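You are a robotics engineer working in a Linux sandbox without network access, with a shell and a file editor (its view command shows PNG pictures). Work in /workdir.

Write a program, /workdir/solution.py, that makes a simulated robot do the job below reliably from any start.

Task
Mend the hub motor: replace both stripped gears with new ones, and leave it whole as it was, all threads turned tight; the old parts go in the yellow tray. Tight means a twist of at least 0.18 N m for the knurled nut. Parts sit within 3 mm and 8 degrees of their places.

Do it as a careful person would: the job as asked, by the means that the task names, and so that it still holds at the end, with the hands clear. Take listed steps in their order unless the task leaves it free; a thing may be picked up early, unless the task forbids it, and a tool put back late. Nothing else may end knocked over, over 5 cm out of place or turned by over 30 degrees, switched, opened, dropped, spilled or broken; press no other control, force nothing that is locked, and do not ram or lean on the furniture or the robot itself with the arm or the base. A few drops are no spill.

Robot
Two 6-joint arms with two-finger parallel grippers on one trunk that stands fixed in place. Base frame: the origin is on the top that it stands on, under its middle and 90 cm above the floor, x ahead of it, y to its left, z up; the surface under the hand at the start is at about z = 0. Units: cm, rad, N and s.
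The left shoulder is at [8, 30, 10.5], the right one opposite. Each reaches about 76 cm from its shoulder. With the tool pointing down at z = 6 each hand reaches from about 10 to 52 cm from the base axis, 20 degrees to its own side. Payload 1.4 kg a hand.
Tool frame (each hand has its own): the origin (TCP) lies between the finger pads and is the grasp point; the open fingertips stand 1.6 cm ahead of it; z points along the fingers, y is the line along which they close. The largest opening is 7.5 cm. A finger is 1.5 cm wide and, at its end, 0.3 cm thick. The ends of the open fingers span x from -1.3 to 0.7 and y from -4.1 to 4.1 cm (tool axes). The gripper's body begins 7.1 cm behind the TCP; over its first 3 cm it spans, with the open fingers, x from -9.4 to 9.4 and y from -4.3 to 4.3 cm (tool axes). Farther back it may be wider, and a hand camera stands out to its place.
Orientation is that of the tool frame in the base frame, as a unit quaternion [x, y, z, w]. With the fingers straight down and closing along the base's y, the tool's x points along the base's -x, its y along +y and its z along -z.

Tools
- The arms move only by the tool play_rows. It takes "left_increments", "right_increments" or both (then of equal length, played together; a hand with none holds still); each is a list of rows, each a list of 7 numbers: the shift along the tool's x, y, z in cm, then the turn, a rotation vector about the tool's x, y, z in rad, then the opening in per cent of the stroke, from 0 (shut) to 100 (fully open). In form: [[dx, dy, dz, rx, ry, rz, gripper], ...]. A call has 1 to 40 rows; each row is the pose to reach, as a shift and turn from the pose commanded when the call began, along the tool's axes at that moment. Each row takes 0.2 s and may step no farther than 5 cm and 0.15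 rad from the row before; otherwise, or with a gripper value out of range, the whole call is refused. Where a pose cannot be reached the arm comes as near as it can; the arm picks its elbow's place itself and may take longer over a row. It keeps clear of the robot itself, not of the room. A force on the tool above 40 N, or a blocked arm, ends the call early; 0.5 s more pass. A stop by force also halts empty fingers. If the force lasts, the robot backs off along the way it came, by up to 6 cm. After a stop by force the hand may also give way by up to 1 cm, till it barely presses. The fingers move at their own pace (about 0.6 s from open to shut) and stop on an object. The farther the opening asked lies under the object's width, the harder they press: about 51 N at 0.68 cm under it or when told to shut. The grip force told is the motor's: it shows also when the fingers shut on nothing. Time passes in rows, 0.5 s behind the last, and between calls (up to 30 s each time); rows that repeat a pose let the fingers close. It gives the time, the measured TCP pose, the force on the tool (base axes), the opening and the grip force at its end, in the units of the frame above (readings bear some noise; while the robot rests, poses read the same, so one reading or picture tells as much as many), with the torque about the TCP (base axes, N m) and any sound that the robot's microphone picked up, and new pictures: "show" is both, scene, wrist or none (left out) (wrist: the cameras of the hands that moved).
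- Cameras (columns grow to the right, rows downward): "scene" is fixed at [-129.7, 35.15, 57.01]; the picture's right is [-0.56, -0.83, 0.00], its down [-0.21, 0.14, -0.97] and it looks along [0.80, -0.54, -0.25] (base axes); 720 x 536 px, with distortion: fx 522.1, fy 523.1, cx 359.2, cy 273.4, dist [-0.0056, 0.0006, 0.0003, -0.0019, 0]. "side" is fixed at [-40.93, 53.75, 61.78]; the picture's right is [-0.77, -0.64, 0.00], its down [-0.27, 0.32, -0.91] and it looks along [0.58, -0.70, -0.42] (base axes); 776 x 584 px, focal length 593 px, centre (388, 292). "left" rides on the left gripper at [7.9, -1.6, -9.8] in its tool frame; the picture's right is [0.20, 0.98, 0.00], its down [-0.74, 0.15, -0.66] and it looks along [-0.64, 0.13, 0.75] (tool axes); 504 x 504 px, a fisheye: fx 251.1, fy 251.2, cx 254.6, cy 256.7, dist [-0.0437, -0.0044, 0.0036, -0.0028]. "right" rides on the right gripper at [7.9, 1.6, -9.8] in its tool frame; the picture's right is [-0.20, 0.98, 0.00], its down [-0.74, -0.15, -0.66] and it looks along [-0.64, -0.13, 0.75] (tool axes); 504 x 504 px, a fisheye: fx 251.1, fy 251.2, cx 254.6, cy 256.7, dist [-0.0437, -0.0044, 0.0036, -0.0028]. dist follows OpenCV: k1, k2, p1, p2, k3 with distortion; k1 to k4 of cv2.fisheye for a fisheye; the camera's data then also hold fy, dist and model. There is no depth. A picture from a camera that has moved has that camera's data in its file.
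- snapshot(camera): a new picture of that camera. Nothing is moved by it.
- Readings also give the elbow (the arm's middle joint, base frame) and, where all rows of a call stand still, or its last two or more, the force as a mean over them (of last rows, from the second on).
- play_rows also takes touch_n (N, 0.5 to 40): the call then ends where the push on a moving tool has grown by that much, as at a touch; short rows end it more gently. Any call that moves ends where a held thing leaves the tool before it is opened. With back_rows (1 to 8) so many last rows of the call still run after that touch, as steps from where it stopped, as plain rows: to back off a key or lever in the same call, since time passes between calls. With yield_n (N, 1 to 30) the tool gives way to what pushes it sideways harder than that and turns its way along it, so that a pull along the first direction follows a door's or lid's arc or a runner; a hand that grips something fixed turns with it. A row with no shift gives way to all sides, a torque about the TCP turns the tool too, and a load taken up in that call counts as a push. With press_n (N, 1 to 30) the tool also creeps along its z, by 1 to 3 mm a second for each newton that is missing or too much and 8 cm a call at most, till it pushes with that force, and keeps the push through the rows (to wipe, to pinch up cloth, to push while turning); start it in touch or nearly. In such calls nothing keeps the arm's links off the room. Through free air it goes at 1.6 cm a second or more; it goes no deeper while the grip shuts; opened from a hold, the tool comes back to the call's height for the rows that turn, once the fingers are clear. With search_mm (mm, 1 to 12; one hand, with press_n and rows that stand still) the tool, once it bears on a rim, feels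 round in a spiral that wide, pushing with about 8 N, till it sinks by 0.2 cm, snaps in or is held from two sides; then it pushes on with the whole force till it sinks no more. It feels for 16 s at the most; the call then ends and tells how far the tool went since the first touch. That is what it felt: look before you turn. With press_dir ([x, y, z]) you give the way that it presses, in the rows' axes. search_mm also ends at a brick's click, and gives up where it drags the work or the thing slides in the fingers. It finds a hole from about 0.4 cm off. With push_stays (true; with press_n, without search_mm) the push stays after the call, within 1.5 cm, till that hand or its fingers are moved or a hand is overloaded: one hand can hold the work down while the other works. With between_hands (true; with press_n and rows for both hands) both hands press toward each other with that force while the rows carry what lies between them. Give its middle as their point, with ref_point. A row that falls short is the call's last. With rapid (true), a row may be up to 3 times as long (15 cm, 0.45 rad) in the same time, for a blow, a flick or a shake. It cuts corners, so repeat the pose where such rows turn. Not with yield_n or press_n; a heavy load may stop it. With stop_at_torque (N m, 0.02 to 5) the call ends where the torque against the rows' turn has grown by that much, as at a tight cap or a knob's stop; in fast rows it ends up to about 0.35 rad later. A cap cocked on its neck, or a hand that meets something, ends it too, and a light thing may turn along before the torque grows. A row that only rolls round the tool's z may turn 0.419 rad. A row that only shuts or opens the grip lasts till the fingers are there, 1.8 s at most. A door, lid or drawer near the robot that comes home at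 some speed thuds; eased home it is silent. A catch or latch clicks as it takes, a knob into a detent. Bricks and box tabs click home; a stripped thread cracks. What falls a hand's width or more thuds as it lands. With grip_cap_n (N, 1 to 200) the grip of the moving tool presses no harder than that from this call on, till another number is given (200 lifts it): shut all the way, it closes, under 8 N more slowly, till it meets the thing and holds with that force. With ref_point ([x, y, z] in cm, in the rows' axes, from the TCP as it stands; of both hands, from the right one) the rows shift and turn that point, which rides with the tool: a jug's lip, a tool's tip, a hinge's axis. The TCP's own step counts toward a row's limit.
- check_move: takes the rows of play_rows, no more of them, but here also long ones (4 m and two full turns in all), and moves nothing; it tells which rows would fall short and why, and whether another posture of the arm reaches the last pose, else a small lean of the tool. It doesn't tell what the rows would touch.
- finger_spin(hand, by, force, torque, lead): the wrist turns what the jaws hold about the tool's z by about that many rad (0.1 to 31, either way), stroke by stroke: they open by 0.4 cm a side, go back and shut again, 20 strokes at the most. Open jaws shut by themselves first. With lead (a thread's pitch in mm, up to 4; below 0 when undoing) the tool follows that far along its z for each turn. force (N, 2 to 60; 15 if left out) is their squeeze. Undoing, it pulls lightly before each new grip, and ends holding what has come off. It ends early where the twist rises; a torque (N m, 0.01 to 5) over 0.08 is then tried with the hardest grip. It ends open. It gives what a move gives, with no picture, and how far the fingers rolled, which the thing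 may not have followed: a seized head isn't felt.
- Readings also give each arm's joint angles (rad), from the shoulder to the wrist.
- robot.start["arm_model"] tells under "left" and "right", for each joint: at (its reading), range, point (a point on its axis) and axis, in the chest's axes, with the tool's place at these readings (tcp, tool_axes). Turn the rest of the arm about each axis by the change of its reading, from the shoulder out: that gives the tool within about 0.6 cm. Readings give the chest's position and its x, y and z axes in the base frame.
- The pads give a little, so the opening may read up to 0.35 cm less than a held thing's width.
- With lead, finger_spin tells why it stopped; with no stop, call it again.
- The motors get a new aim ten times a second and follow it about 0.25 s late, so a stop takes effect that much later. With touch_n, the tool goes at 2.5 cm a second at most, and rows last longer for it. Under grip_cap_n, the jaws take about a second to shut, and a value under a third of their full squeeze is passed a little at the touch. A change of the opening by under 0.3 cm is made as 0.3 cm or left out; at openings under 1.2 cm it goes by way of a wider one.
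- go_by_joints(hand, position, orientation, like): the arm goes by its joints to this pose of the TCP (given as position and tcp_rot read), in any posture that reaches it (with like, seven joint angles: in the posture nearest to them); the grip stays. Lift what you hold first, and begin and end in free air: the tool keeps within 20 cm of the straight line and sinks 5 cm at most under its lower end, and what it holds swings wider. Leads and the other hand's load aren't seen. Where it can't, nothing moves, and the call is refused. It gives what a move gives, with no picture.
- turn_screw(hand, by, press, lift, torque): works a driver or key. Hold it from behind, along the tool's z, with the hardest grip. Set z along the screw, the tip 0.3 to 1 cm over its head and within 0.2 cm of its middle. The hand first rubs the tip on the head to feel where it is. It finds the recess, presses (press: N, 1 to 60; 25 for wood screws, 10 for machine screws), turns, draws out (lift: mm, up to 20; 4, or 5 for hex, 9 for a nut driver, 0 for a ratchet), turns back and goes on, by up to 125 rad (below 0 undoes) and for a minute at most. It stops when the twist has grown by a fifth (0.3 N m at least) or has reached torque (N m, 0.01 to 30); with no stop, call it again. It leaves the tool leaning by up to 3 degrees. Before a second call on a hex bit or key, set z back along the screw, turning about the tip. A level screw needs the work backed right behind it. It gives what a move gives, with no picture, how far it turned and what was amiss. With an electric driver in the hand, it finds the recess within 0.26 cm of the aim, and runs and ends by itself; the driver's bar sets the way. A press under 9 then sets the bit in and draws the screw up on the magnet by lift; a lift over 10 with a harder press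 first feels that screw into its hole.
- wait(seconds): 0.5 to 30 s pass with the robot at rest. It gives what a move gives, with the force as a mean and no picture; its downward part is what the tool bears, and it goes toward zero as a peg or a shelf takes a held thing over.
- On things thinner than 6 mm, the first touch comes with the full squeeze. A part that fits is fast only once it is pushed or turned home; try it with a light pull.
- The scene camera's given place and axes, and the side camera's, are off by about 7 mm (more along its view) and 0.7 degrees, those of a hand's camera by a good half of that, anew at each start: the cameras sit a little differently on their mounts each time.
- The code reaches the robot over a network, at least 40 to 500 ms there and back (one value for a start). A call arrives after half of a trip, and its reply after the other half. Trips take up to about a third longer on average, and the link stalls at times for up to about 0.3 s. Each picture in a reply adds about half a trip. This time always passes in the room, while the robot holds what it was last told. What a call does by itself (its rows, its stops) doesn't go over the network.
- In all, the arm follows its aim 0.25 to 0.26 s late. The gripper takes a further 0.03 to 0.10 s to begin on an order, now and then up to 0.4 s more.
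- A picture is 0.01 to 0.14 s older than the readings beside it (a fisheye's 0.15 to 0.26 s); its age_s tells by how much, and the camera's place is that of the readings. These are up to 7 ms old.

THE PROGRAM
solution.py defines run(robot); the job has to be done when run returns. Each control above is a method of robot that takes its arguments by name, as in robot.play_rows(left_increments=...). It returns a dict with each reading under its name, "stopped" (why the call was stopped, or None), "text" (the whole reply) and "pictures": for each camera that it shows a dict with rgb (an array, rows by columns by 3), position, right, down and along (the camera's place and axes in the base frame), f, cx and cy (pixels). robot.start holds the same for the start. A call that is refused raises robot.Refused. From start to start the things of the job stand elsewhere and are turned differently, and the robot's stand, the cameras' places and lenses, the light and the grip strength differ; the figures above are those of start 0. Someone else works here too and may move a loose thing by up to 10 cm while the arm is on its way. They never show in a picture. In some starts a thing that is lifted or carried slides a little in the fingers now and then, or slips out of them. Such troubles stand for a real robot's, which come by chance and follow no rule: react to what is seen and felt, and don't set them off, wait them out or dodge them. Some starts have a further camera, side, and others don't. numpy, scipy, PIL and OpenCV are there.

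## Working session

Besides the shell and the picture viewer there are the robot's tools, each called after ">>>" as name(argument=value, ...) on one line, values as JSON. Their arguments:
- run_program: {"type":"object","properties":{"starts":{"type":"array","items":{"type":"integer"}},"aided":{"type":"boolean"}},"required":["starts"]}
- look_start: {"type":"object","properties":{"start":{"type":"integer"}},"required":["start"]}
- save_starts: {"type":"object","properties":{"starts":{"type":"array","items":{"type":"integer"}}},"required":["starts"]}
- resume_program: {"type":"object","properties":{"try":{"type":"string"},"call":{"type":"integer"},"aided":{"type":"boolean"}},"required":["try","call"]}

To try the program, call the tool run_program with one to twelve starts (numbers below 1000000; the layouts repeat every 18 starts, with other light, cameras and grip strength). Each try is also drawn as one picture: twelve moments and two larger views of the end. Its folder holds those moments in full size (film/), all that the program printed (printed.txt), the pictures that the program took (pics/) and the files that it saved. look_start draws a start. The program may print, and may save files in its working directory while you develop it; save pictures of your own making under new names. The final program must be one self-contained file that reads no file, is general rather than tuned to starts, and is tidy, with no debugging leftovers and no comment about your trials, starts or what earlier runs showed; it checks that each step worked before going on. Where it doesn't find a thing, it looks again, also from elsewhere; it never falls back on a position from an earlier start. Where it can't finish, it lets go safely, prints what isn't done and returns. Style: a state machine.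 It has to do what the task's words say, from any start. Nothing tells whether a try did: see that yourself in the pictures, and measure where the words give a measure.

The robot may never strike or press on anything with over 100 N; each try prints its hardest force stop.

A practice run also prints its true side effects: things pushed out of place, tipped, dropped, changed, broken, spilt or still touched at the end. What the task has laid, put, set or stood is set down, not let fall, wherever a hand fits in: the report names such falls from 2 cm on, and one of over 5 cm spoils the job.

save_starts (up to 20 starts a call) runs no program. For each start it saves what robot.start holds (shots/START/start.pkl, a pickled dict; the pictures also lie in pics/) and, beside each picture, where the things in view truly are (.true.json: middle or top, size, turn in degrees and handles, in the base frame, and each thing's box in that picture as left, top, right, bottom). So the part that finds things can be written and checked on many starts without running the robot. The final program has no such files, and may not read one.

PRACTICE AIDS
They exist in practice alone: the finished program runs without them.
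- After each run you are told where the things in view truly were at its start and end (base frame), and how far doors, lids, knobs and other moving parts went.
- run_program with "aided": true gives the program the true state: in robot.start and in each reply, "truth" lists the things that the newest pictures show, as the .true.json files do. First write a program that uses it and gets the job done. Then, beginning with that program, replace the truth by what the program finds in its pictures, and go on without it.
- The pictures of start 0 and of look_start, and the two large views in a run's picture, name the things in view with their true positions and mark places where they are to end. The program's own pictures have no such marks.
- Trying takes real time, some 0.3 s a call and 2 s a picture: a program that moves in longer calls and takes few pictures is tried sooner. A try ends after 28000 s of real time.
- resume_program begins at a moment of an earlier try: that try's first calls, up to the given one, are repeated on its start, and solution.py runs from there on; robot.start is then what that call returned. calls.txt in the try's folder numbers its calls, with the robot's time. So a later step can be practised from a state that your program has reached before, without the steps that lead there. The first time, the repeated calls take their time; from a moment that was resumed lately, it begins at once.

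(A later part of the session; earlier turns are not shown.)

>>> run_program(starts=[1,2,4,5,6,7], aided=true)

```text
start 1: the program ran to its end; ended at 34 s after 16 calls; force stops 0; side effects: none; picture: runs/004_start1/film.png
truly, at the start (base frame, cm): planet gear middle [20.5, 17.4, 2.2], turned -88.0 degrees; planet gear middle [23.3, 26.3, 1.0], turned -117.0 degrees; motor cover middle [31.8, 6.3, 8.6], turned -90.0 degrees; seal spacer middle [31.8, 6.3, 10.9], turned -90.0 degrees; knurled nut middle [31.8, 6.3, 11.9], turned -90.0 degrees; yellow tray top [36.2, -21.1, 1.6], turned -90.0 degrees; scrap tray middle [36.2, -21.1, 2.7], turned -90.0 degrees; crimp press sliding table middle [54.0, -36.0, 3.8], slid to 12.0 (shut 0.0, open 12.0); wheel hub bearing middle [32.0, -47.0, 4.1], slid to 0.0 (shut 0.0, open 0.7); programmer start button middle [56.0, -18.2, 4.8], slid to -0.0 (shut 0.0, open 0.3); wheel hub middle [32.0, -47.0, 1.9], turned 0.0 degrees; motor shell middle [31.8, 6.3, 7.3], turned -90.0 degrees; programmer speed limit dial middle [59.5, -12.2, 6.6], turned to 0.0 degrees (shut 0.0, open 120.0); crimp press ram middle [66.5, -36.0, 16.7], slid to -0.0 (shut 0.0, open 3.6); pack charger mode dial middle [58.8, 25.3, 7.4], turned to 0.0 degrees (shut 0.0, open 120.0); pack charger start button middle [57.7, 18.3, 6.2], slid to -0.0 (shut 0.0, open 0.3)
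truly, at the end (base frame, cm): planet gear middle [20.5, 17.4, 2.2], turned -88.0 degrees; planet gear middle [23.3, 26.3, 1.0], turned -117.0 degrees; motor cover middle [31.8, 6.3, 8.6], turned -90.0 degrees; seal spacer middle [31.8, 6.3, 10.9], turned -90.0 degrees; knurled nut middle [31.8, 6.3, 11.9], turned -90.0 degrees; yellow tray top [36.2, -21.1, 1.6], turned -90.0 degrees; scrap tray middle [36.2, -21.1, 2.7], turned -90.0 degrees; crimp press sliding table middle [54.0, -36.0, 3.8], slid to 12.0 (shut 0.0, open 12.0); motor shell middle [31.8, 6.3, 7.3], turned -90.0 degrees; wheel hub bearing middle [32.0, -47.0, 4.1], slid to 0.0 (shut 0.0, open 0.7); programmer start button middle [56.0, -18.2, 4.8], slid to -0.0 (shut 0.0, open 0.3); wheel hub middle [32.0, -47.0, 1.9], turned 0.0 degrees; programmer speed limit dial middle [59.5, -12.2, 6.6], turned to 0.0 degrees (shut 0.0, open 120.0); crimp press ram middle [66.5, -36.0, 16.7], slid to -0.0 (shut 0.0, open 3.6); motor repair board middle [31.4, -1.9, 1.4], turned -90.0 degrees; motor leaflet middle [48.2, 3.0, 14.9], turned -90.0 degrees
truly, parts that move: crimp press sliding table slides from 0 (shut) to 120 (open) mm: 120 at the start, 120 to 120 on the way, 120 at the end; wheel hub bearing slides from 0 (shut) to 7 (open) mm: 0 at the start, 0 to 0 on the way, 0 at the end; programmer start button slides from 0 (shut) to 3 (open) mm: -0 at the start, -0 to -0 on the way, -0 at the end; programmer speed limit dial turns from 0 (shut) to 120 (open) degrees: 0 at the start, 0 to 0 on the way, 0 at the end; crimp press ram slides from 0 (shut) to 36 (open) mm: -0 at the start, -0 to -0 on the way, -0 at the end; pack charger mode dial turns from 0 (shut) to 120 (open) degrees: 0 at the start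, 0 to 0 on the way, 0 at the end; pack charger start button slides from 0 (shut) to 3 (open) mm: -0 at the start, -0 to -0 on the way, -0 at the end
joints t 0.9 cmd [26. 30. 15.] err [ 0.25 -0.1  -0.01] [-0.1  0.  -0.1] dq [ 3  9 -9  1 -2  2] F [3.2 0.5 1.5] T [-0.02, -0.03, 0.0] w 7.5 0.0  
move t 2.3 cmd [26. 30. 15.] err [ 0.08 -0.05 -0.02] [-0.2  0.  -0.1] dq [ 0  4 -2  1 -4  0] F [ 1.  -0.6  0.1] T [0.01, 0.01, 0.0] w 5.3 0.1  
move t 3.8 cmd [26. 30. 15.] err [ 0.08 -0.05 -0.02] [-0.2  0.  -0.1] dq [ 0  4 -2  1 -4  0] F [ 1.3 -0.9 -0.5] T [-0.01, 0.02, 0.01] w 2.99 0.1  
move t 5.3 cmd [26. 30. 15.] err [ 0.08 -0.05 -0.02] [-0.2  0.   0. ] dq [ 0  4 -2  1 -4  0] F [ 0.2 -0.8 -0.1] T [-0.01, -0.01, 0.08] w 1.1 0.1  
move t 7.6 cmd [26. 30. 15.] err [ 0.07 -0.05 -0.03] [-0.2  0.   0. ] dq [ 0  4 -2  1 -4  0] F [ 0.5 -0.7  0.8] T [0.01, 0.0, 0.03] w 7.48 0.1  
move t 9.5 cmd [26. 20. 17.] err [-0.08  0.14  0.03] [-0.1  0.4 -0.2] dq [-6  0 -2  7 -4 -7] F [-0.6  0.8  0.2] T [-0.01, 0.02, -0.07] w 7.48 0.1  
move t 12.6 cmd [31.8  6.3 17. ] err [-0.06  0.1   0.05] [-0.2 -0.1  0.3] dq [ 0 -7  9 -6  2  4] F [-1.9  2.5 -1.6] T [-0.04, -0.03, 0.04] w 7.48 0.0  
move t 15.5 cmd [31.8  6.3 17. ] err [ 0.06 -0.08 -0.11] [ 0.6  0.  -0.7] dq [  4  10  -9   6   3 -10] F [ 0.1 -0.5 -0.2] T [-0.02, 0.0, -0.06] w 7.48 0.2  
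move t 18.3 cmd [31.8  6.3 17. ] err [-0.01 -0.06 -0.11] [ 0.2  0.  -0.5] dq [ 2  6 -3  0  0 -9] F [ 2.5 -2.   1.1] T [0.03, -0.01, -0.03] w 7.48 0.0  
move t 21.2 cmd [31.8  6.3 22. ] err [ 0.11  0.11 -0.2 ] [0.1 0.2 0.6] dq [-5  1  5 -2  2  8] F [-1.3  0.4 -2.1] T [0.02, -0.07, 0.05] w 7.48 0.0  
move t 23.1 cmd [28. -2. 17.] err [0.1  0.17 0.12] [-0.2 -0.3 -0.3] dq [ -3  -7   4  -3  -1 -11] F [-2.5  3.4 -1.6] T [-0.01, -0.03, 0.01] w 7.48 0.2  
move t 25.2 cmd [24. 10. 18.] err [ 0.04 -0.23  0.01] [-0.2 -0.  -0.1] dq [ 4  4 -7 -1 -1  4] F [ 1.7 -1.9  1.6] T [0.0, 0.02, 0.02] w 7.48 0.2  
move t 27.3 cmd [23. 18. 12.] err [ 0.03 -0.04 -0.03] [ 0.1  0.4 -0.4] dq [ 2  8 -6  3  0 -3] F [ 1.8 -0.3  0.9] T [-0.02, 0.02, -0.07] w 7.48 0.1  
move t 30.0 cmd [34. 22. 10.] err [-0.21 -0.07 -0.07] [0.3 0.1 0.1] dq [ 7 -3  6  1  3  7] F [-2.5  1.3 -0.8] T [0.02, 0.02, 0.02] w 7.48 0.1  
move t 32.1 cmd [26. 32. 12.] err [ 0.15 -0.14  0.04] [ 0.2 -0.2  0.1] dq [ 8  2 -5 -1  3 10] F [ 2.4 -0.1  1. ] T [0.03, -0.04, 0.05] w 7.48 0.0  
move t 34.0 cmd [26. 22. 16.] err [-0.09  0.    0.05] [-0.2  0.3 -0.2] dq [-2  1 -5  7 -7 -2] F [ 1.3 -0.1  0.9] T [-0.02, 0.07, -0.04] w 7.48 0.0

start 2: the program ran to its end; ended at 33 s after 16 calls; force stops 0; side effects: none; picture: runs/004_start2/film.png
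truly, at the start (base frame, cm): planet gear middle [22.1, 16.7, 2.2], turned 19.0 degrees; planet gear middle [30.6, 15.6, 2.2], turned -65.0 degrees; motor cover middle [31.8, 6.3, 8.6], turned -90.0 degrees; seal spacer middle [31.8, 6.3, 10.9], turned -90.0 degrees; knurled nut middle [31.8, 6.3, 11.9], turned -90.0 degrees; yellow tray top [36.2, -21.1, 1.6], turned -90.0 degrees; scrap tray middle [36.2, -21.1, 2.7], turned -90.0 degrees; crimp press sliding table middle [54.0, -36.0, 3.8], slid to 12.0 (shut 0.0, open 12.0); wheel hub bearing middle [32.0, -47.0, 4.1], slid to 0.0 (shut 0.0, open 0.7); programmer start button middle [56.0, -18.2, 4.8], slid to -0.0 (shut 0.0, open 0.3); wheel hub middle [32.0, -47.0, 1.9], turned 0.0 degrees; motor shell middle [31.8, 6.3, 7.3], turned -90.0 degrees; programmer speed limit dial middle [59.5, -12.2, 6.6], turned to 0.0 degrees (shut 0.0, open 120.0); crimp press ram middle [66.5, -36.0, 16.7], slid to -0.0 (shut 0.0, open 3.6); pack charger mode dial middle [58.8, 25.3, 7.4], turned to 0.0 degrees (shut 0.0, open 120.0); pack charger start button middle [57.7, 18.3, 6.2], slid to -0.0 (shut 0.0, open 0.3)
truly, at the end (base frame, cm): planet gear middle [22.1, 16.7, 2.2], turned 19.0 degrees; planet gear middle [30.6, 15.6, 2.2], turned -65.0 degrees; motor cover middle [31.8, 6.3, 8.6], turned -90.0 degrees; seal spacer middle [31.8, 6.3, 10.9], turned -90.0 degrees; knurled nut middle [31.8, 6.3, 11.9], turned -90.0 degrees; yellow tray top [36.2, -21.1, 1.6], turned -90.0 degrees; scrap tray middle [36.2, -21.1, 2.7], turned -90.0 degrees; crimp press sliding table middle [54.0, -36.0, 3.8], slid to 12.0 (shut 0.0, open 12.0); wheel hub bearing middle [32.0, -47.0, 4.1], slid to 0.0 (shut 0.0, open 0.7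); motor shell middle [31.8, 6.3, 7.3], turned -90.0 degrees; programmer start button middle [56.0, -18.2, 4.8], slid to -0.0 (shut 0.0, open 0.3); wheel hub middle [32.0, -47.0, 1.9], turned 0.0 degrees; programmer speed limit dial middle [59.5, -12.2, 6.6], turned to 0.0 degrees (shut 0.0, open 120.0); crimp press ram middle [66.5, -36.0, 16.7], slid to -0.0 (shut 0.0, open 3.6); motor repair board middle [31.4, -1.9, 1.4], turned -90.0 degrees; motor leaflet middle [48.2, 3.0, 14.9], turned -90.0 degrees
truly, parts that move: crimp press sliding table slides from 0 (shut) to 120 (open) mm: 120 at the start, 120 to 120 on the way, 120 at the end; wheel hub bearing slides from 0 (shut) to 7 (open) mm: 0 at the start, 0 to 0 on the way, 0 at the end; programmer start button slides from 0 (shut) to 3 (open) mm: -0 at the start, -0 to -0 on the way, -0 at the end; programmer speed limit dial turns from 0 (shut) to 120 (open) degrees: 0 at the start, 0 to 0 on the way, 0 at the end; crimp press ram slides from 0 (shut) to 36 (open) mm: -0 at the start, -0 to -0 on the way, -0 at the end; pack charger mode dial turns from 0 (shut) to 120 (open) degrees: 0 at the start, 0 to 0 on the way, 0 at the end; pack charger start button slides from 0 (shut) to 3 (open) mm: -0 at the start, -0 to -0 on the way, -0 at the end
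joints t 0.9 cmd [26. 30. 15.] err [ 0.22 -0.1   0.04] [-0.2 -0.3  0.1] dq [ 2  2 -5 -3 -4  3] F [1.8 0.  2. ] T [-0.02, -0.01, 0.04] w 7.5 0.1  
move t 2.3 cmd [26. 30. 15.] err [ 0.1  -0.1   0.02] [-0.1 -0.1  0.1] dq [ 2  2 -2 -1 -2  3] F [ 1.2 -0.1  1.2] T [-0.02, -0.02, 0.01] w 5.29 0.0  
move t 3.7 cmd [26. 30. 15.] err [ 0.1  -0.09  0.02] [-0.1 -0.1  0.1] dq [ 2  2 -2 -1 -2  3] F [ 1.8 -1.2  0.4] T [-0.01, -0.01, 0.05] w 3.0 0.1  
move t 5.1 cmd [26. 30. 15.] err [ 0.1  -0.09  0.02] [-0.1 -0.1  0.1] dq [ 2  2 -2 -1 -2  3] F [ 1.1 -0.6  1. ] T [0.01, 0.02, 0.04] w 1.09 0.0  
move t 6.8 cmd [26. 30. 15.] err [ 0.1  -0.08  0.02] [-0.1 -0.1  0.1] dq [ 0  2 -2 -1 -2  3] F [ 2.2 -1.8  0.7] T [-0.01, 0.05, 0.05] w 7.46 0.1  
move t 8.6 cmd [26. 20. 17.] err [-0.24  0.1  -0.16] [-0.1  0.4  0.1] dq [-3 -5 11  2 -4 -2] F [-0.6  0.9 -1.4] T [0.0, 0.01, -0.05] w 7.46 0.0  
move t 11.6 cmd [31.8  6.3 17. ] err [0.03 0.05 0.06] [-0.1 -0.   0.4] dq [-2 -2  2 -1  1  6] F [-0.2  1.2 -1. ] T [-0.04, 0.01, 0.02] w 7.46 0.1  
move t 14.5 cmd [31.8  6.3 17. ] err [-0.01 -0.09 -0.13] [ 0.4 -0.1 -0.7] dq [ 6  5 -2  1  4 -6] F [ 0.6 -1.9  1.4] T [0.03, 0.0, -0.04] w 7.46 0.0  
move t 17.3 cmd [31.8  6.3 17. ] err [-0.03  0.01 -0.1 ] [ 0.3  0.2 -0.3] dq [ 1  4 -1  3  0 -5] F [ 2.1 -0.5  1.6] T [0.02, 0.04, -0.03] w 7.46 0.0  
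move t 20.1 cmd [31.8  6.3 22. ] err [ 0.01  0.1  -0.36] [0.6 0.1 0.5] dq [ 0  1 12 -4  9  8] F [-0.2  0.2 -0.1] T [0.03, 0.05, 0.06] w 7.46 0.1  
move t 21.9 cmd [28. -2. 17.] err [0.14 0.13 0.06] [-0.1 -0.3 -0.3] dq [-1 -5  4 -5  4 -9] F [-2.2  3.5 -2.4] T [-0.01, -0.03, -0.03] w 7.46 0.0  
move t 24.0 cmd [24. 10. 18.] err [ 0.03 -0.17 -0.02] [-0.2  0.1  0.1] dq [ 2  4 -5 -1 -3  4] F [ 1.3 -1.4  0.5] T [-0.03, 0.0, 0.02] w 7.46 0.0  
move t 26.0 cmd [23. 18. 12.] err [ 0.07 -0.03  0.03] [ 0.1  0.2 -0.5] dq [ 2  8 -7  3  0 -7] F [ 1.6 -2.   1.4] T [0.0, 0.03, -0.04] w 7.46 0.1  
move t 28.6 cmd [34. 22. 10.] err [-0.17  0.04 -0.01] [ 0.2 -0.1  0.1] dq [ 3 -6  6 -1  3  4] F [-1.8 -0.7 -0.3] T [-0.03, 0.02, 0.01] w 7.46 0.0  
move t 30.6 cmd [26. 32. 12.] err [ 0.22 -0.05  0.08] [ 0.1 -0.2 -0.1] dq [ 3  4 -7 -1  2  3] F [-0.9 -0.8 -0.8] T [0.02, 0.0, 0.02] w 7.46 0.0  
move t 32.5 cmd [26. 22. 16.] err [ 0.01 -0.01  0.06] [-0.   0.5 -0.2] dq [-5  8 -8  8 -7 -6] F [1.8 0.3 1.6] T [0.02, 0.0, -0.06] w 7.46 0.0

start 4: the program ran to its end; ended at 37 s after 16 calls; force stops 0; side effects: none; picture: runs/004_start4/film.png
truly, at the start (base frame, cm): planet gear middle [25.3, 23.1, 2.2], turned 157.0 degrees; planet gear middle [36.9, 17.4, 2.2], turned -56.0 degrees; motor cover middle [31.8, 6.3, 8.6], turned -90.0 degrees; seal spacer middle [31.8, 6.3, 10.9], turned -90.0 degrees; knurled nut middle [31.8, 6.3, 11.9], turned -90.0 degrees; yellow tray top [36.2, -21.1, 1.6], turned -90.0 degrees; scrap tray middle [36.2, -21.1, 2.7], turned -90.0 degrees; crimp press sliding table middle [54.0, -36.0, 3.8], slid to 12.0 (shut 0.0, open 12.0); wheel hub bearing middle [32.0, -47.0, 4.1], slid to 0.0 (shut 0.0, open 0.7); wheel hub middle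 [32.0, -47.0, 1.9], turned 0.0 degrees; motor shell middle [31.8, 6.3, 7.3], turned -90.0 degrees; crimp press ram middle [66.5, -36.0, 16.7], slid to -0.0 (shut 0.0, open 3.6); pack charger mode dial middle [58.8, 25.3, 7.4], turned to 0.0 degrees (shut 0.0, open 120.0); wheel hub bearing middle [26.0, -56.0, 4.1], slid to 0.0 (shut 0.0, open 0.7); motor leaflet middle [48.2, 3.0, 14.9], turned -90.0 degrees; motor repair board middle [31.4, -1.9, 1.4], turned -90.0 degrees
truly, at the end (base frame, cm): planet gear middle [25.3, 23.1, 2.2], turned 157.0 degrees; planet gear middle [36.9, 17.4, 2.2], turned -56.0 degrees; motor cover middle [31.8, 6.3, 8.6], turned -90.0 degrees; seal spacer middle [31.8, 6.3, 10.9], turned -90.0 degrees; knurled nut middle [31.8, 6.3, 11.9], turned -90.0 degrees; yellow tray top [36.2, -21.1, 1.6], turned -90.0 degrees; scrap tray middle [36.2, -21.1, 2.7], turned -90.0 degrees; crimp press sliding table middle [54.0, -36.0, 3.8], slid to 12.0 (shut 0.0, open 12.0); motor shell middle [31.8, 6.3, 7.3], turned -90.0 degrees; wheel hub bearing middle [32.0, -47.0, 4.1], slid to 0.0 (shut 0.0, open 0.7); wheel hub middle [32.0, -47.0, 1.9], turned 0.0 degrees; crimp press ram middle [66.5, -36.0, 16.7], slid to -0.0 (shut 0.0, open 3.6); motor repair board middle [31.4, -1.9, 1.4], turned -90.0 degrees; motor leaflet middle [48.2, 3.0, 14.9], turned -90.0 degrees; wheel hub bearing middle [26.0, -56.0, 4.1], slid to 0.0 (shut 0.0, open 0.7); wheel hub middle [26.0, -56.0, 1.9], turned 0.0 degrees
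truly, parts that move: crimp press sliding table slides from 0 (shut) to 120 (open) mm: 120 at the start, 120 to 120 on the way, 120 at the end; wheel hub bearing slides from 0 (shut) to 7 (open) mm: 0 at the start, 0 to 0 on the way, 0 at the end; crimp press ram slides from 0 (shut) to 36 (open) mm: -0 at the start, -0 to -0 on the way, -0 at the end; pack charger mode dial turns from 0 (shut) to 120 (open) degrees: 0 at the start, 0 to 0 on the way, 0 at the end; crimp press lever turns from 0 (shut) to 75 (open) degrees: -0 at the start, -0 to -0 on the way, -0 at the end
joints t 1.0 cmd [26. 30. 15.] err [ 0.2  -0.11  0.01] [-0.2  0.  -0.2] dq [ 3  8 -8  1 -4  0] F [-1.8  0.3 -1.1] T [-0.07, -0.03, -0.04] w 7.51 0.0  
move t 2.6 cmd [26. 30. 15.] err [ 0.06 -0.03  0.01] [-0.1  0.  -0.1] dq [ 0  3 -3  1 -2 -2] F [1.5 0.  0.2] T [0.02, -0.02, -0.02] w 5.29 0.0  
move t 4.3 cmd [26. 30. 15.] err [ 0.06 -0.02  0.01] [-0.2  0.   0. ] dq [-2  3 -3  1 -4 -2] F [ 1.8 -1.3  0.1] T [0.04, -0.01, 0.01] w 3.01 0.0  
move t 6.0 cmd [26. 30. 15.] err [ 0.06 -0.01  0.  ] [-0.2  0.   0. ] dq [-2  3 -3  1 -4 -2] F [0.5 0.1 1.3] T [0.01, -0.01, 0.02] w 1.1 0.0  
move t 7.9 cmd [26. 30. 15.] err [ 0.06 -0.03  0.  ] [-0.2  0.  -0.1] dq [ 0  3 -3 -1 -4 -2] F [1.4 0.1 0.2] T [0.01, 0.0, -0.02] w 7.49 0.1  
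move t 10.0 cmd [26. 20. 17.] err [-0.19  0.06 -0.15] [0.1 0.7 0.2] dq [-1  1  6  3 -2  1] F [ 0.3  0.3 -1.6] T [0.01, 0.0, 0.0] w 7.49 0.0  
move t 13.4 cmd [31.8  6.3 17. ] err [0.09 0.09 0.12] [-0.3 -0.1  0.5] dq [-6 -5  2 -1 -2  5] F [-2.6  1.6 -1.4] T [-0.05, -0.03, 0.03] w 7.49 0.0  
move t 16.5 cmd [31.8  6.3 17. ] err [-0.01 -0.04 -0.09] [ 0.  -0.1 -0.4] dq [ 1  1 -1 -1  0 -4] F [-0.2 -0.5  0.3] T [0.01, 0.03, -0.04] w 7.49 0.0  
move t 19.6 cmd [31.8  6.3 17. ] err [-0.09 -0.05 -0.08] [ 0.3  0.2 -0.4] dq [ 4  2 -2  1  2 -3] F [ 1.6 -1.6  2.5] T [0.01, 0.05, -0.04] w 7.49 0.1  
move t 22.7 cmd [31.8  6.3 22. ] err [ 0.1   0.05 -0.07] [0.3 0.  0.5] dq [-2  4 -4  5  7  5] F [-1.4  2.  -2.6] T [-0.03, -0.01, 0.03] w 7.49 0.1  
move t 24.8 cmd [28. -2. 17.] err [0.13 0.17 0.13] [ 0.  -0.2  0.1] dq [-4 -2 -3  3  1 -4] F [-2.1  2.6 -0.5] T [-0.03, -0.05, -0.01] w 7.49 0.1  
move t 27.1 cmd [24. 10. 18.] err [ 0.02 -0.25 -0.01] [-0.1 -0.   0. ] dq [ 6  6 -7  0 -1  6] F [-0.1 -1.1  0.3] T [-0.02, -0.05, 0.04] w 7.49 0.2  
move t 29.4 cmd [23. 18. 12.] err [-0.15 -0.01  0.04] [-0.1  0.2 -0.3] dq [ 2 -2  0  3 -4 -3] F [-0.3 -0.2  0.4] T [0.02, 0.02, 0.0] w 7.49 0.1  
move t 32.3 cmd [34. 22. 10.] err [-0.23 -0.03 -0.03] [0.  0.  0.2] dq [ 2 -8 10 -2  0  7] F [-2.4  0.7  0.2] T [0.02, -0.02, 0.02] w 7.49 0.0  
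move t 34.6 cmd [26. 32. 12.] err [ 0.22 -0.05 -0.04] [ 0.2 -0.   0.1] dq [ 5  7 -5 -4  2  6] F [1.8 0.  1.3] T [0.01, -0.01, -0.02] w 7.49 0.1  
move t 36.7 cmd [26. 22. 16.] err [-0.14  0.01  0.06] [0.1 0.3 0.1] dq [ 2  1 -5 10  0  3] F [ 0.7 -0.4  0.5] T [-0.05, 0.03, -0.04] w 7.49 0.0

start 5: the program ran to its end; ended at 38 s after 16 calls; force stops 0; side effects: none; picture: runs/004_start5/film.png
truly, at the start (base frame, cm): planet gear middle [19.8, 9.1, 2.0], turned 83.0 degrees; planet gear middle [24.0, 21.2, 2.2], turned -46.0 degrees; motor cover middle [31.8, 6.3, 8.6], turned -90.0 degrees; seal spacer middle [31.8, 6.3, 10.9], turned -90.0 degrees; knurled nut middle [31.8, 6.3, 11.9], turned -90.0 degrees; yellow tray top [36.2, -21.1, 1.6], turned -90.0 degrees; scrap tray middle [36.2, -21.1, 2.7], turned -90.0 degrees; crimp press sliding table middle [54.0, -36.0, 3.8], slid to 12.0 (shut 0.0, open 12.0); wheel hub bearing middle [32.0, -47.0, 4.1], slid to 0.0 (shut 0.0, open 0.7); programmer start button middle [56.0, -18.2, 4.8], slid to -0.0 (shut 0.0, open 0.3); wheel hub middle [32.0, -47.0, 1.9], turned 0.0 degrees; motor shell middle [31.8, 6.3, 7.3], turned -90.0 degrees; programmer speed limit dial middle [59.5, -12.2, 6.6], turned to 0.0 degrees (shut 0.0, open 120.0); crimp press ram middle [66.5, -36.0, 16.7], slid to -0.0 (shut 0.0, open 3.6); pack charger mode dial middle [58.8, 25.3, 7.4], turned to 0.0 degrees (shut 0.0, open 120.0); pack charger start button middle [57.7, 18.3, 6.2], slid to -0.0 (shut 0.0, open 0.3)
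truly, at the end (base frame, cm): planet gear middle [19.8, 9.1, 2.0], turned 83.0 degrees; planet gear middle [24.0, 21.2, 2.2], turned -46.0 degrees; motor cover middle [31.8, 6.3, 8.6], turned -90.0 degrees; seal spacer middle [31.8, 6.3, 10.9], turned -90.0 degrees; knurled nut middle [31.8, 6.3, 11.9], turned -90.0 degrees; yellow tray top [36.2, -21.1, 1.6], turned -90.0 degrees; scrap tray middle [36.2, -21.1, 2.7], turned -90.0 degrees; crimp press sliding table middle [54.0, -36.0, 3.8], slid to 12.0 (shut 0.0, open 12.0); motor shell middle [31.8, 6.3, 7.3], turned -90.0 degrees; wheel hub bearing middle [32.0, -47.0, 4.1], slid to 0.0 (shut 0.0, open 0.7); programmer start button middle [56.0, -18.2, 4.8], slid to -0.0 (shut 0.0, open 0.3); wheel hub middle [32.0, -47.0, 1.9], turned 0.0 degrees; programmer speed limit dial middle [59.5, -12.2, 6.6], turned to 0.0 degrees (shut 0.0, open 120.0); crimp press ram middle [66.5, -36.0, 16.7], slid to -0.0 (shut 0.0, open 3.6); motor leaflet middle [48.2, 3.0, 14.9], turned -90.0 degrees; motor repair board middle [31.4, -1.9, 1.4], turned -90.0 degrees
truly, parts that move: crimp press sliding table slides from 0 (shut) to 120 (open) mm: 120 at the start, 120 to 120 on the way, 120 at the end; wheel hub bearing slides from 0 (shut) to 7 (open) mm: 0 at the start, 0 to 0 on the way, 0 at the end; programmer start button slides from 0 (shut) to 3 (open) mm: -0 at the start, -0 to -0 on the way, -0 at the end; programmer speed limit dial turns from 0 (shut) to 120 (open) degrees: 0 at the start, 0 to 0 on the way, 0 at the end; crimp press ram slides from 0 (shut) to 36 (open) mm: -0 at the start, -0 to -0 on the way, -0 at the end; pack charger mode dial turns from 0 (shut) to 120 (open) degrees: 0 at the start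, 0 to 0 on the way, 0 at the end; pack charger start button slides from 0 (shut) to 3 (open) mm: -0 at the start, -0 to -0 on the way, -0 at the end
joints t 1.0 cmd [26. 30. 15.] err [ 0.25 -0.03  0.01] [-0.1 -0.1  0.1] dq [ 0  7 -9 -1 -2  2] F [ 3.1 -2.1  2.3] T [0.0, -0.02, 0.03] w 7.5 0.1  
move t 2.6 cmd [26. 30. 15.] err [ 0.17 -0.03  0.04] [-0.1 -0.2  0.1] dq [ 0  4 -5 -1 -2  2] F [ 2.3 -1.2  1.3] T [0.01, -0.01, 0.0] w 5.31 0.1  
move t 4.4 cmd [26. 30. 15.] err [ 0.09 -0.06  0.02] [-0.1 -0.2  0.1] dq [ 0  0 -2 -1 -2  2] F [ 1.5 -0.3  0.2] T [0.01, -0.03, 0.03] w 3.0 0.1  
move t 6.2 cmd [26. 30. 15.] err [ 0.1  -0.06  0.02] [-0.1 -0.2  0.1] dq [ 0  0 -2 -1 -2  2] F [ 0.8 -1.3  0.3] T [-0.05, -0.02, 0.04] w 1.11 0.0  
move t 8.1 cmd [26. 30. 15.] err [ 0.09 -0.05  0.02] [-0.1 -0.2  0.1] dq [ 0  0 -2 -1 -2  2] F [0.4 0.  0.6] T [0.03, -0.06, 0.04] w 7.5 0.1  
move t 10.3 cmd [26. 20. 17.] err [-0.11  0.13  0.09] [-0.1  0.4 -0.2] dq [-4  0 -2  9 -6 -8] F [1.2 1.7 0.1] T [-0.01, 0.05, -0.02] w 7.5 0.0  
move t 13.7 cmd [31.8  6.3 17. ] err [0.03 0.09 0.08] [-0.  -0.1  0.3] dq [-3 -4  0 -1  2  4] F [-1.3  2.6 -2.3] T [0.0, -0.04, 0.03] w 7.5 0.0  
move t 16.8 cmd [31.8  6.3 17. ] err [ 0.02 -0.08 -0.13] [ 0.2  0.1 -0.5] dq [ 1  7 -5  2  2 -6] F [ 2.2 -1.9  1.1] T [-0.01, -0.03, 0.02] w 7.5 0.0  
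move t 20.0 cmd [31.8  6.3 17. ] err [-0.06 -0.14 -0.16] [ 0.3  0.1 -0.3] dq [6 4 0 0 4 0] F [ 2.5 -2.3  2. ] T [0.0, 0.04, -0.03] w 7.5 0.1  
move t 23.2 cmd [31.8  6.3 22. ] err [ 0.13  0.11 -0.11] [0.1 0.1 0.5] dq [-5  2  0 -1  2  4] F [ 0.3  0.9 -1.7] T [-0.01, -0.04, 0.04] w 7.5 0.1  
move t 25.4 cmd [28. -2. 17.] err [0.1  0.21 0.07] [ 0.1 -0.3  0. ] dq [-4 -7  7 -1  6 -2] F [-1.6  2.6 -1.8] T [-0.02, -0.05, -0.03] w 7.5 0.1  
move t 27.7 cmd [24. 10. 18.] err [ 0.2  -0.23  0.13] [-0.1 -0.  -0.1] dq [  1  11 -16   5  -1   1] F [ 2.3 -1.7  1.1] T [0.0, 0.0, 0.01] w 7.5 0.1  
move t 30.1 cmd [23. 18. 12.] err [-0.01 -0.09  0.16] [-0.   0.1 -0.4] dq [ 3  3 -9  8 -2 -5] F [ 1.4 -1.4  0.5] T [0.05, 0.02, -0.03] w 7.5 0.0  
move t 33.0 cmd [34. 22. 10.] err [-0.29  0.04 -0.05] [0.1 0.3 0.1] dq [ 2 -5 11  1  0  2] F [-2.   1.4 -0.8] T [0.01, 0.0, 0.01] w 7.5 0.3  
move t 35.4 cmd [26. 32. 12.] err [ 0.23  0.06 -0.02] [ 0.1 -0.1 -0.1] dq [-1  7 -5 -3  2 -3] F [ 1.3 -0.3  1. ] T [-0.02, -0.03, 0.03] w 7.5 0.0  
move t 37.6 cmd [26. 22. 16.] err [ 0.09 -0.16 -0.02] [-0.2  0.2 -0.1] dq [ 0  9 -6  0 -5 -1] F [1.1 0.4 0.8] T [-0.03, -0.02, -0.04] w 7.5 0.0

start 6: the program ran to its end; ended at 38 s after 16 calls; force stops 0; side effects: none; picture: runs/004_start6/film.png
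truly, at the start (base frame, cm): planet gear middle [26.5, 15.7, 2.2], turned -17.0 degrees; planet gear middle [33.8, 16.4, 2.2], turned -93.0 degrees; motor cover middle [31.8, 6.3, 8.6], turned -90.0 degrees; seal spacer middle [31.8, 6.3, 10.9], turned -90.0 degrees; knurled nut middle [31.8, 6.3, 11.9], turned -90.0 degrees; yellow tray top [36.2, -21.1, 1.6], turned -90.0 degrees; scrap tray middle [36.2, -21.1, 2.7], turned -90.0 degrees; crimp press sliding table middle [54.0, -36.0, 3.8], slid to 12.0 (shut 0.0, open 12.0); wheel hub bearing middle [32.0, -47.0, 4.1], slid to 0.0 (shut 0.0, open 0.7); programmer start button middle [56.0, -18.2, 4.8], slid to -0.0 (shut 0.0, open 0.3); wheel hub middle [32.0, -47.0, 1.9], turned 0.0 degrees; motor shell middle [31.8, 6.3, 7.3], turned -90.0 degrees; programmer speed limit dial middle [59.5, -12.2, 6.6], turned to 0.0 degrees (shut 0.0, open 120.0); crimp press ram middle [66.5, -36.0, 16.7], slid to -0.0 (shut 0.0, open 3.6); pack charger mode dial middle [58.8, 25.3, 7.4], turned to 0.0 degrees (shut 0.0, open 120.0); pack charger start button middle [57.7, 18.3, 6.2], slid to -0.0 (shut 0.0, open 0.3)
truly, at the end (base frame, cm): planet gear middle [26.5, 15.7, 2.2], turned -17.0 degrees; planet gear middle [33.8, 16.4, 2.2], turned -93.0 degrees; motor cover middle [31.8, 6.3, 8.6], turned -90.0 degrees; seal spacer middle [31.8, 6.3, 10.9], turned -90.0 degrees; knurled nut middle [31.8, 6.3, 11.9], turned -90.0 degrees; yellow tray top [36.2, -21.1, 1.6], turned -90.0 degrees; scrap tray middle [36.2, -21.1, 2.7], turned -90.0 degrees; crimp press sliding table middle [54.0, -36.0, 3.8], slid to 12.0 (shut 0.0, open 12.0); motor shell middle [31.8, 6.3, 7.3], turned -90.0 degrees; wheel hub bearing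 middle [32.0, -47.0, 4.1], slid to 0.0 (shut 0.0, open 0.7); programmer start button middle [56.0, -18.2, 4.8], slid to -0.0 (shut 0.0, open 0.3); wheel hub middle [32.0, -47.0, 1.9], turned 0.0 degrees; programmer speed limit dial middle [59.5, -12.2, 6.6], turned to 0.0 degrees (shut 0.0, open 120.0); crimp press ram middle [66.5, -36.0, 16.7], slid to -0.0 (shut 0.0, open 3.6); motor repair board middle [31.4, -1.9, 1.4], turned -90.0 degrees; motor leaflet middle [48.2, 3.0, 14.9], turned -90.0 degrees
truly, parts that move: crimp press sliding table slides from 0 (shut) to 120 (open) mm: 120 at the start, 120 to 120 on the way, 120 at the end; wheel hub bearing slides from 0 (shut) to 7 (open) mm: 0 at the start, 0 to 0 on the way, 0 at the end; programmer start button slides from 0 (shut) to 3 (open) mm: -0 at the start, -0 to -0 on the way, -0 at the end; programmer speed limit dial turns from 0 (shut) to 120 (open) degrees: 0 at the start, 0 to 0 on the way, 0 at the end; crimp press ram slides from 0 (shut) to 36 (open) mm: -0 at the start, -0 to -0 on the way, -0 at the end; pack charger mode dial turns from 0 (shut) to 120 (open) degrees: 0 at the start, 0 to 0 on the way, 0 at the end; pack charger start button slides from 0 (shut) to 3 (open) mm: -0 at the start, -0 to -0 on the way, -0 at the end
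joints t 1.0 cmd [26. 30. 15.] err [ 0.27 -0.13 -0.02] [-0.1  0.   0. ] dq [ 3 11 -7 -2 -2  5] F [ 6.3 -2.1  3.3] T [0.01, 0.09, 0.04] w 7.51 0.0  
move t 2.6 cmd [26. 30. 15.] err [ 0.14 -0.02  0.  ] [-0.1  0.   0.1] dq [ 0  6 -4 -2 -2  2] F [1.3 0.  2.1] T [-0.02, 0.01, 0.0] w 5.31 0.0  
move t 4.4 cmd [26. 30. 15.] err [ 0.13 -0.03 -0.01] [-0.1  0.1  0.1] dq [ 2  6 -4 -2 -2  3] F [ 2.  -0.4  1.3] T [0.02, 0.01, 0.01] w 2.99 0.1  
move t 6.1 cmd [26. 30. 15.] err [ 0.13 -0.03 -0.01] [-0.1  0.1  0.1] dq [ 2  6 -4  0 -2  3] F [ 3.  -0.4  0.8] T [-0.02, -0.01, -0.02] w 1.1 0.2  
move t 8.2 cmd [26. 30. 15.] err [ 0.1  -0.01 -0.01] [-0.1  0.   0.1] dq [ 0  5 -2 -2 -2  2] F [ 1.9 -0.4  0.7] T [0.01, 0.01, 0.01] w 7.51 0.2  
move t 10.3 cmd [26. 20. 17.] err [-0.19  0.07  0.05] [-0.1  0.3 -0.2] dq [-2 -2  0  6 -2 -3] F [-0.7  2.  -1.1] T [-0.01, 0.01, -0.02] w 7.51 0.1  
move t 13.6 cmd [31.8  6.3 17. ] err [-0.05  0.19  0.06] [-0.1 -0.   0.4] dq [-3 -9 10 -3  2  3] F [-0.3  0.7 -0.4] T [-0.03, 0.02, 0.01] w 7.51 0.0  
move t 16.8 cmd [31.8  6.3 17. ] err [ 0.03 -0.11 -0.14] [ 0.2  0.1 -0.2] dq [ 3  8 -5  2  0 -2] F [ 0.4 -1.1  0.7] T [0.03, 0.01, 0.01] w 7.51 0.1  
move t 20.0 cmd [31.8  6.3 17. ] err [-0.08 -0.05 -0.04] [ 0.1  0.2 -0.7] dq [  1   6  -5   4   0 -10] F [ 2.1 -1.3  1.4] T [0.01, 0.0, -0.02] w 7.51 0.0  
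move t 23.2 cmd [31.8  6.3 22. ] err [ 0.09  0.11 -0.1 ] [0.  0.1 0.8] dq [-5  1  5 -1  4  9] F [-1.1  1.9 -1.8] T [0.02, -0.05, 0.01] w 7.51 0.1  
move t 25.4 cmd [28. -2. 17.] err [-0.13  0.17  0.12] [-0.1 -0.2  0. ] dq [  1 -11  12  -3   3   0] F [-2.5  1.6 -0.7] T [-0.01, 0.0, -0.02] w 7.51 0.1  
move t 27.7 cmd [24. 10. 18.] err [ 0.28 -0.2  -0.07] [-0.1 -0.   0.3] dq [-4 11 -7 -4 -3  0] F [ 0.6 -1.3  1.5] T [-0.01, -0.01, 0.05] w 7.51 0.1  
move t 30.1 cmd [23. 18. 12.] err [-0.1  -0.1   0.09] [ 0.2  0.5 -0.6] dq [ 6  8 -9  9  0 -6] F [ 1.2 -1.2  0.5] T [-0.01, 0.05, -0.04] w 7.51 0.2  
move t 33.1 cmd [34. 22. 10.] err [-0.1  -0.18  0.03] [0.  0.1 0.1] dq [ 6  1 -1  4  0  7] F [-2.7  0.7 -1.2] T [0.0, 0.01, 0.01] w 7.51 0.0  
move t 35.4 cmd [26. 32. 12.] err [ 0.24  0.03 -0.07] [-0.  -0.1  0.1] dq [-1  9 -4 -5  0 -1] F [ 1.  -0.1  0.8] T [0.01, -0.03, 0.02] w 7.51 0.1  
move t 37.6 cmd [26. 22. 16.] err [ 0.06 -0.07  0.06] [-0.1  0.4  0.1] dq [-3  9 -7  4 -5  2] F [1.9 0.7 0.9] T [-0.03, 0.01, -0.04] w 7.51 0.1

start 7: the program ran to its end; ended at 36 s after 16 calls; force stops 0; side effects: none; picture: runs/004_start7/film.png
truly, at the start (base frame, cm): planet gear middle [21.3, 17.7, 2.2], turned -176.0 degrees; planet gear middle [29.6, 26.1, 1.0], turned -55.0 degrees; motor cover middle [31.8, 6.3, 8.6], turned -90.0 degrees; seal spacer middle [31.8, 6.3, 10.9], turned -90.0 degrees; knurled nut middle [31.8, 6.3, 11.9], turned -90.0 degrees; yellow tray top [36.2, -21.1, 1.6], turned -90.0 degrees; scrap tray middle [36.2, -21.1, 2.7], turned -90.0 degrees; crimp press sliding table middle [54.0, -36.0, 3.8], slid to 12.0 (shut 0.0, open 12.0); wheel hub bearing middle [32.0, -47.0, 4.1], slid to 0.0 (shut 0.0, open 0.7); programmer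 start button middle [56.0, -18.2, 4.8], slid to -0.0 (shut 0.0, open 0.3); wheel hub middle [32.0, -47.0, 1.9], turned 0.0 degrees; motor shell middle [31.8, 6.3, 7.3], turned -90.0 degrees; programmer speed limit dial middle [59.5, -12.2, 6.6], turned to 0.0 degrees (shut 0.0, open 120.0); crimp press ram middle [66.5, -36.0, 16.7], slid to -0.0 (shut 0.0, open 3.6); pack charger mode dial middle [58.8, 25.3, 7.4], turned to 0.0 degrees (shut 0.0, open 120.0); pack charger start button middle [57.7, 18.3, 6.2], slid to -0.0 (shut 0.0, open 0.3)
truly, at the end (base frame, cm): planet gear middle [21.3, 17.7, 2.2], turned -176.0 degrees; planet gear middle [29.6, 26.1, 1.0], turned -55.0 degrees; motor cover middle [31.8, 6.3, 8.6], turned -90.0 degrees; seal spacer middle [31.8, 6.3, 10.9], turned -90.0 degrees; knurled nut middle [31.8, 6.3, 11.9], turned -90.0 degrees; yellow tray top [36.2, -21.1, 1.6], turned -90.0 degrees; scrap tray middle [36.2, -21.1, 2.7], turned -90.0 degrees; crimp press sliding table middle [54.0, -36.0, 3.8], slid to 12.0 (shut 0.0, open 12.0); motor shell middle [31.8, 6.3, 7.3], turned -90.0 degrees; wheel hub bearing middle [32.0, -47.0, 4.1], slid to 0.0 (shut 0.0, open 0.7); programmer start button middle [56.0, -18.2, 4.8], slid to -0.0 (shut 0.0, open 0.3); wheel hub middle [32.0, -47.0, 1.9], turned 0.0 degrees; programmer speed limit dial middle [59.5, -12.2, 6.6], turned to 0.0 degrees (shut 0.0, open 120.0); crimp press ram middle [66.5, -36.0, 16.7], slid to -0.0 (shut 0.0, open 3.6); motor repair board middle [31.4, -1.9, 1.4], turned -90.0 degrees; motor leaflet middle [48.2, 3.0, 14.9], turned -90.0 degrees
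truly, parts that move: crimp press sliding table slides from 0 (shut) to 120 (open) mm: 120 at the start, 120 to 120 on the way, 120 at the end; wheel hub bearing slides from 0 (shut) to 7 (open) mm: 0 at the start, 0 to 0 on the way, 0 at the end; programmer start button slides from 0 (shut) to 3 (open) mm: -0 at the start, -0 to -0 on the way, -0 at the end; programmer speed limit dial turns from 0 (shut) to 120 (open) degrees: 0 at the start, 0 to 0 on the way, 0 at the end; crimp press ram slides from 0 (shut) to 36 (open) mm: -0 at the start, -0 to -0 on the way, -0 at the end; pack charger mode dial turns from 0 (shut) to 120 (open) degrees: 0 at the start, 0 to 0 on the way, 0 at the end; pack charger start button slides from 0 (shut) to 3 (open) mm: -0 at the start, -0 to -0 on the way, -0 at the end
joints t 1.0 cmd [26. 30. 15.] err [ 0.22 -0.12  0.02] [-0.2 -0.3 -0.1] dq [ 2  3 -3 -4 -4  0] F [-1.4 -0.2 -0.8] T [-0.07, -0.03, 0.02] w 7.51 0.2  
move t 2.5 cmd [26. 30. 15.] err [ 0.14 -0.1   0.03] [-0.1 -0.1 -0.2] dq [ 3  3 -3  0 -2  0] F [-0.4 -0.1  0.4] T [-0.03, -0.04, -0.03] w 5.29 0.0  
move t 4.2 cmd [26. 30. 15.] err [ 0.1  -0.06  0.03] [-0.1 -0.1 -0.1] dq [ 2  1 -1 -2 -2  0] F [ 2.1 -0.3  1.1] T [0.0, 0.0, 0.02] w 3.0 0.0  
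move t 5.9 cmd [26. 30. 15.] err [ 0.11 -0.07  0.02] [-0.1 -0.2 -0.1] dq [ 2  1 -1 -2 -2  0] F [0.8 0.  0.7] T [-0.02, 0.01, 0.02] w 1.11 0.0  
move t 7.7 cmd [26. 30. 15.] err [ 0.1  -0.05  0.02] [-0.1 -0.1 -0.1] dq [ 0 -1 -1 -2 -2  0] F [1.  0.1 1. ] T [0.02, -0.02, 0.02] w 7.51 0.1  
move t 9.8 cmd [26. 20. 17.] err [-0.02  0.28  0.02] [-0.2  0.3  0.2] dq [-13  -3   1   4  -6 -10] F [ 0.   0.8 -2.4] T [-0.03, 0.01, -0.02] w 7.51 0.1  
move t 13.0 cmd [31.8  6.3 17. ] err [ 0.1   0.08 -0.01] [-0.1 -0.   0.6] dq [-3 -3  4 -5  1  7] F [-2.   2.5 -2.5] T [-0.01, -0.04, 0.02] w 7.51 0.0  
move t 16.1 cmd [31.8  6.3 17. ] err [-0.03 -0.08 -0.14] [ 0.2  0.1 -0.2] dq [ 4  2  1 -3  3  1] F [ 4.7 -4.3  4.1] T [0.03, 0.02, 0.0] w 7.51 0.1  
move t 19.1 cmd [31.8  6.3 17. ] err [-0.09 -0.02 -0.17] [ 0.2  0.3 -0.3] dq [ 3  3  1  0  0 -5] F [ 2.2 -1.3  1.5] T [0.03, 0.0, 0.01] w 7.51 0.1  
move t 22.2 cmd [31.8  6.3 22. ] err [ 0.08  0.09 -0.18] [0.1 0.1 0.6] dq [-2 -2  9 -6  2  5] F [-0.9  1.2 -2.3] T [-0.01, -0.02, 0.03] w 7.51 0.1  
move t 24.2 cmd [28. -2. 17.] err [-0.02  0.13  0.01] [-0.1 -0.2 -0.1] dq [  0 -10  15  -8   4  -3] F [-1.4  1.5 -0.9] T [0.01, -0.02, -0.02] w 7.51 0.0  
move t 26.5 cmd [24. 10. 18.] err [ 0.03 -0.25 -0.17] [-0.2  0.   0.1] dq [ 5  3  4 -9 -3  9] F [ 0.7 -1.8  1.6] T [-0.02, -0.01, 0.02] w 7.51 0.0  
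move t 28.7 cmd [23. 18. 12.] err [ 0.08 -0.18  0.06] [-0.2  0.3 -0.5] dq [  4  11 -10   4  -4  -4] F [ 1.4 -1.7  0.9] T [0.0, 0.03, -0.02] w 7.51 0.1  
move t 31.6 cmd [34. 22. 10.] err [-0.23 -0.06 -0.02] [0.  0.  0.1] dq [ 5 -7 11 -3  0  6] F [-2.6  0.1 -1.8] T [0.05, 0.01, 0.02] w 7.51 0.1  
move t 33.8 cmd [26. 32. 12.] err [ 0.33 -0.19 -0.09] [ 0.3 -0.1  0.1] dq [11 11 -5 -7  5 13] F [ 1.1 -1.1  0.8] T [-0.04, -0.03, 0.05] w 7.51 0.0  
move t 35.9 cmd [26. 22. 16.] err [ 0.01  0.01 -0.01] [-0.3  0.2 -0. ] dq [-2  1 -1  2 -5  0] F [ 1.7 -0.1  0.8] T [-0.01, 0.03, -0.03] w 7.51 0.1
```

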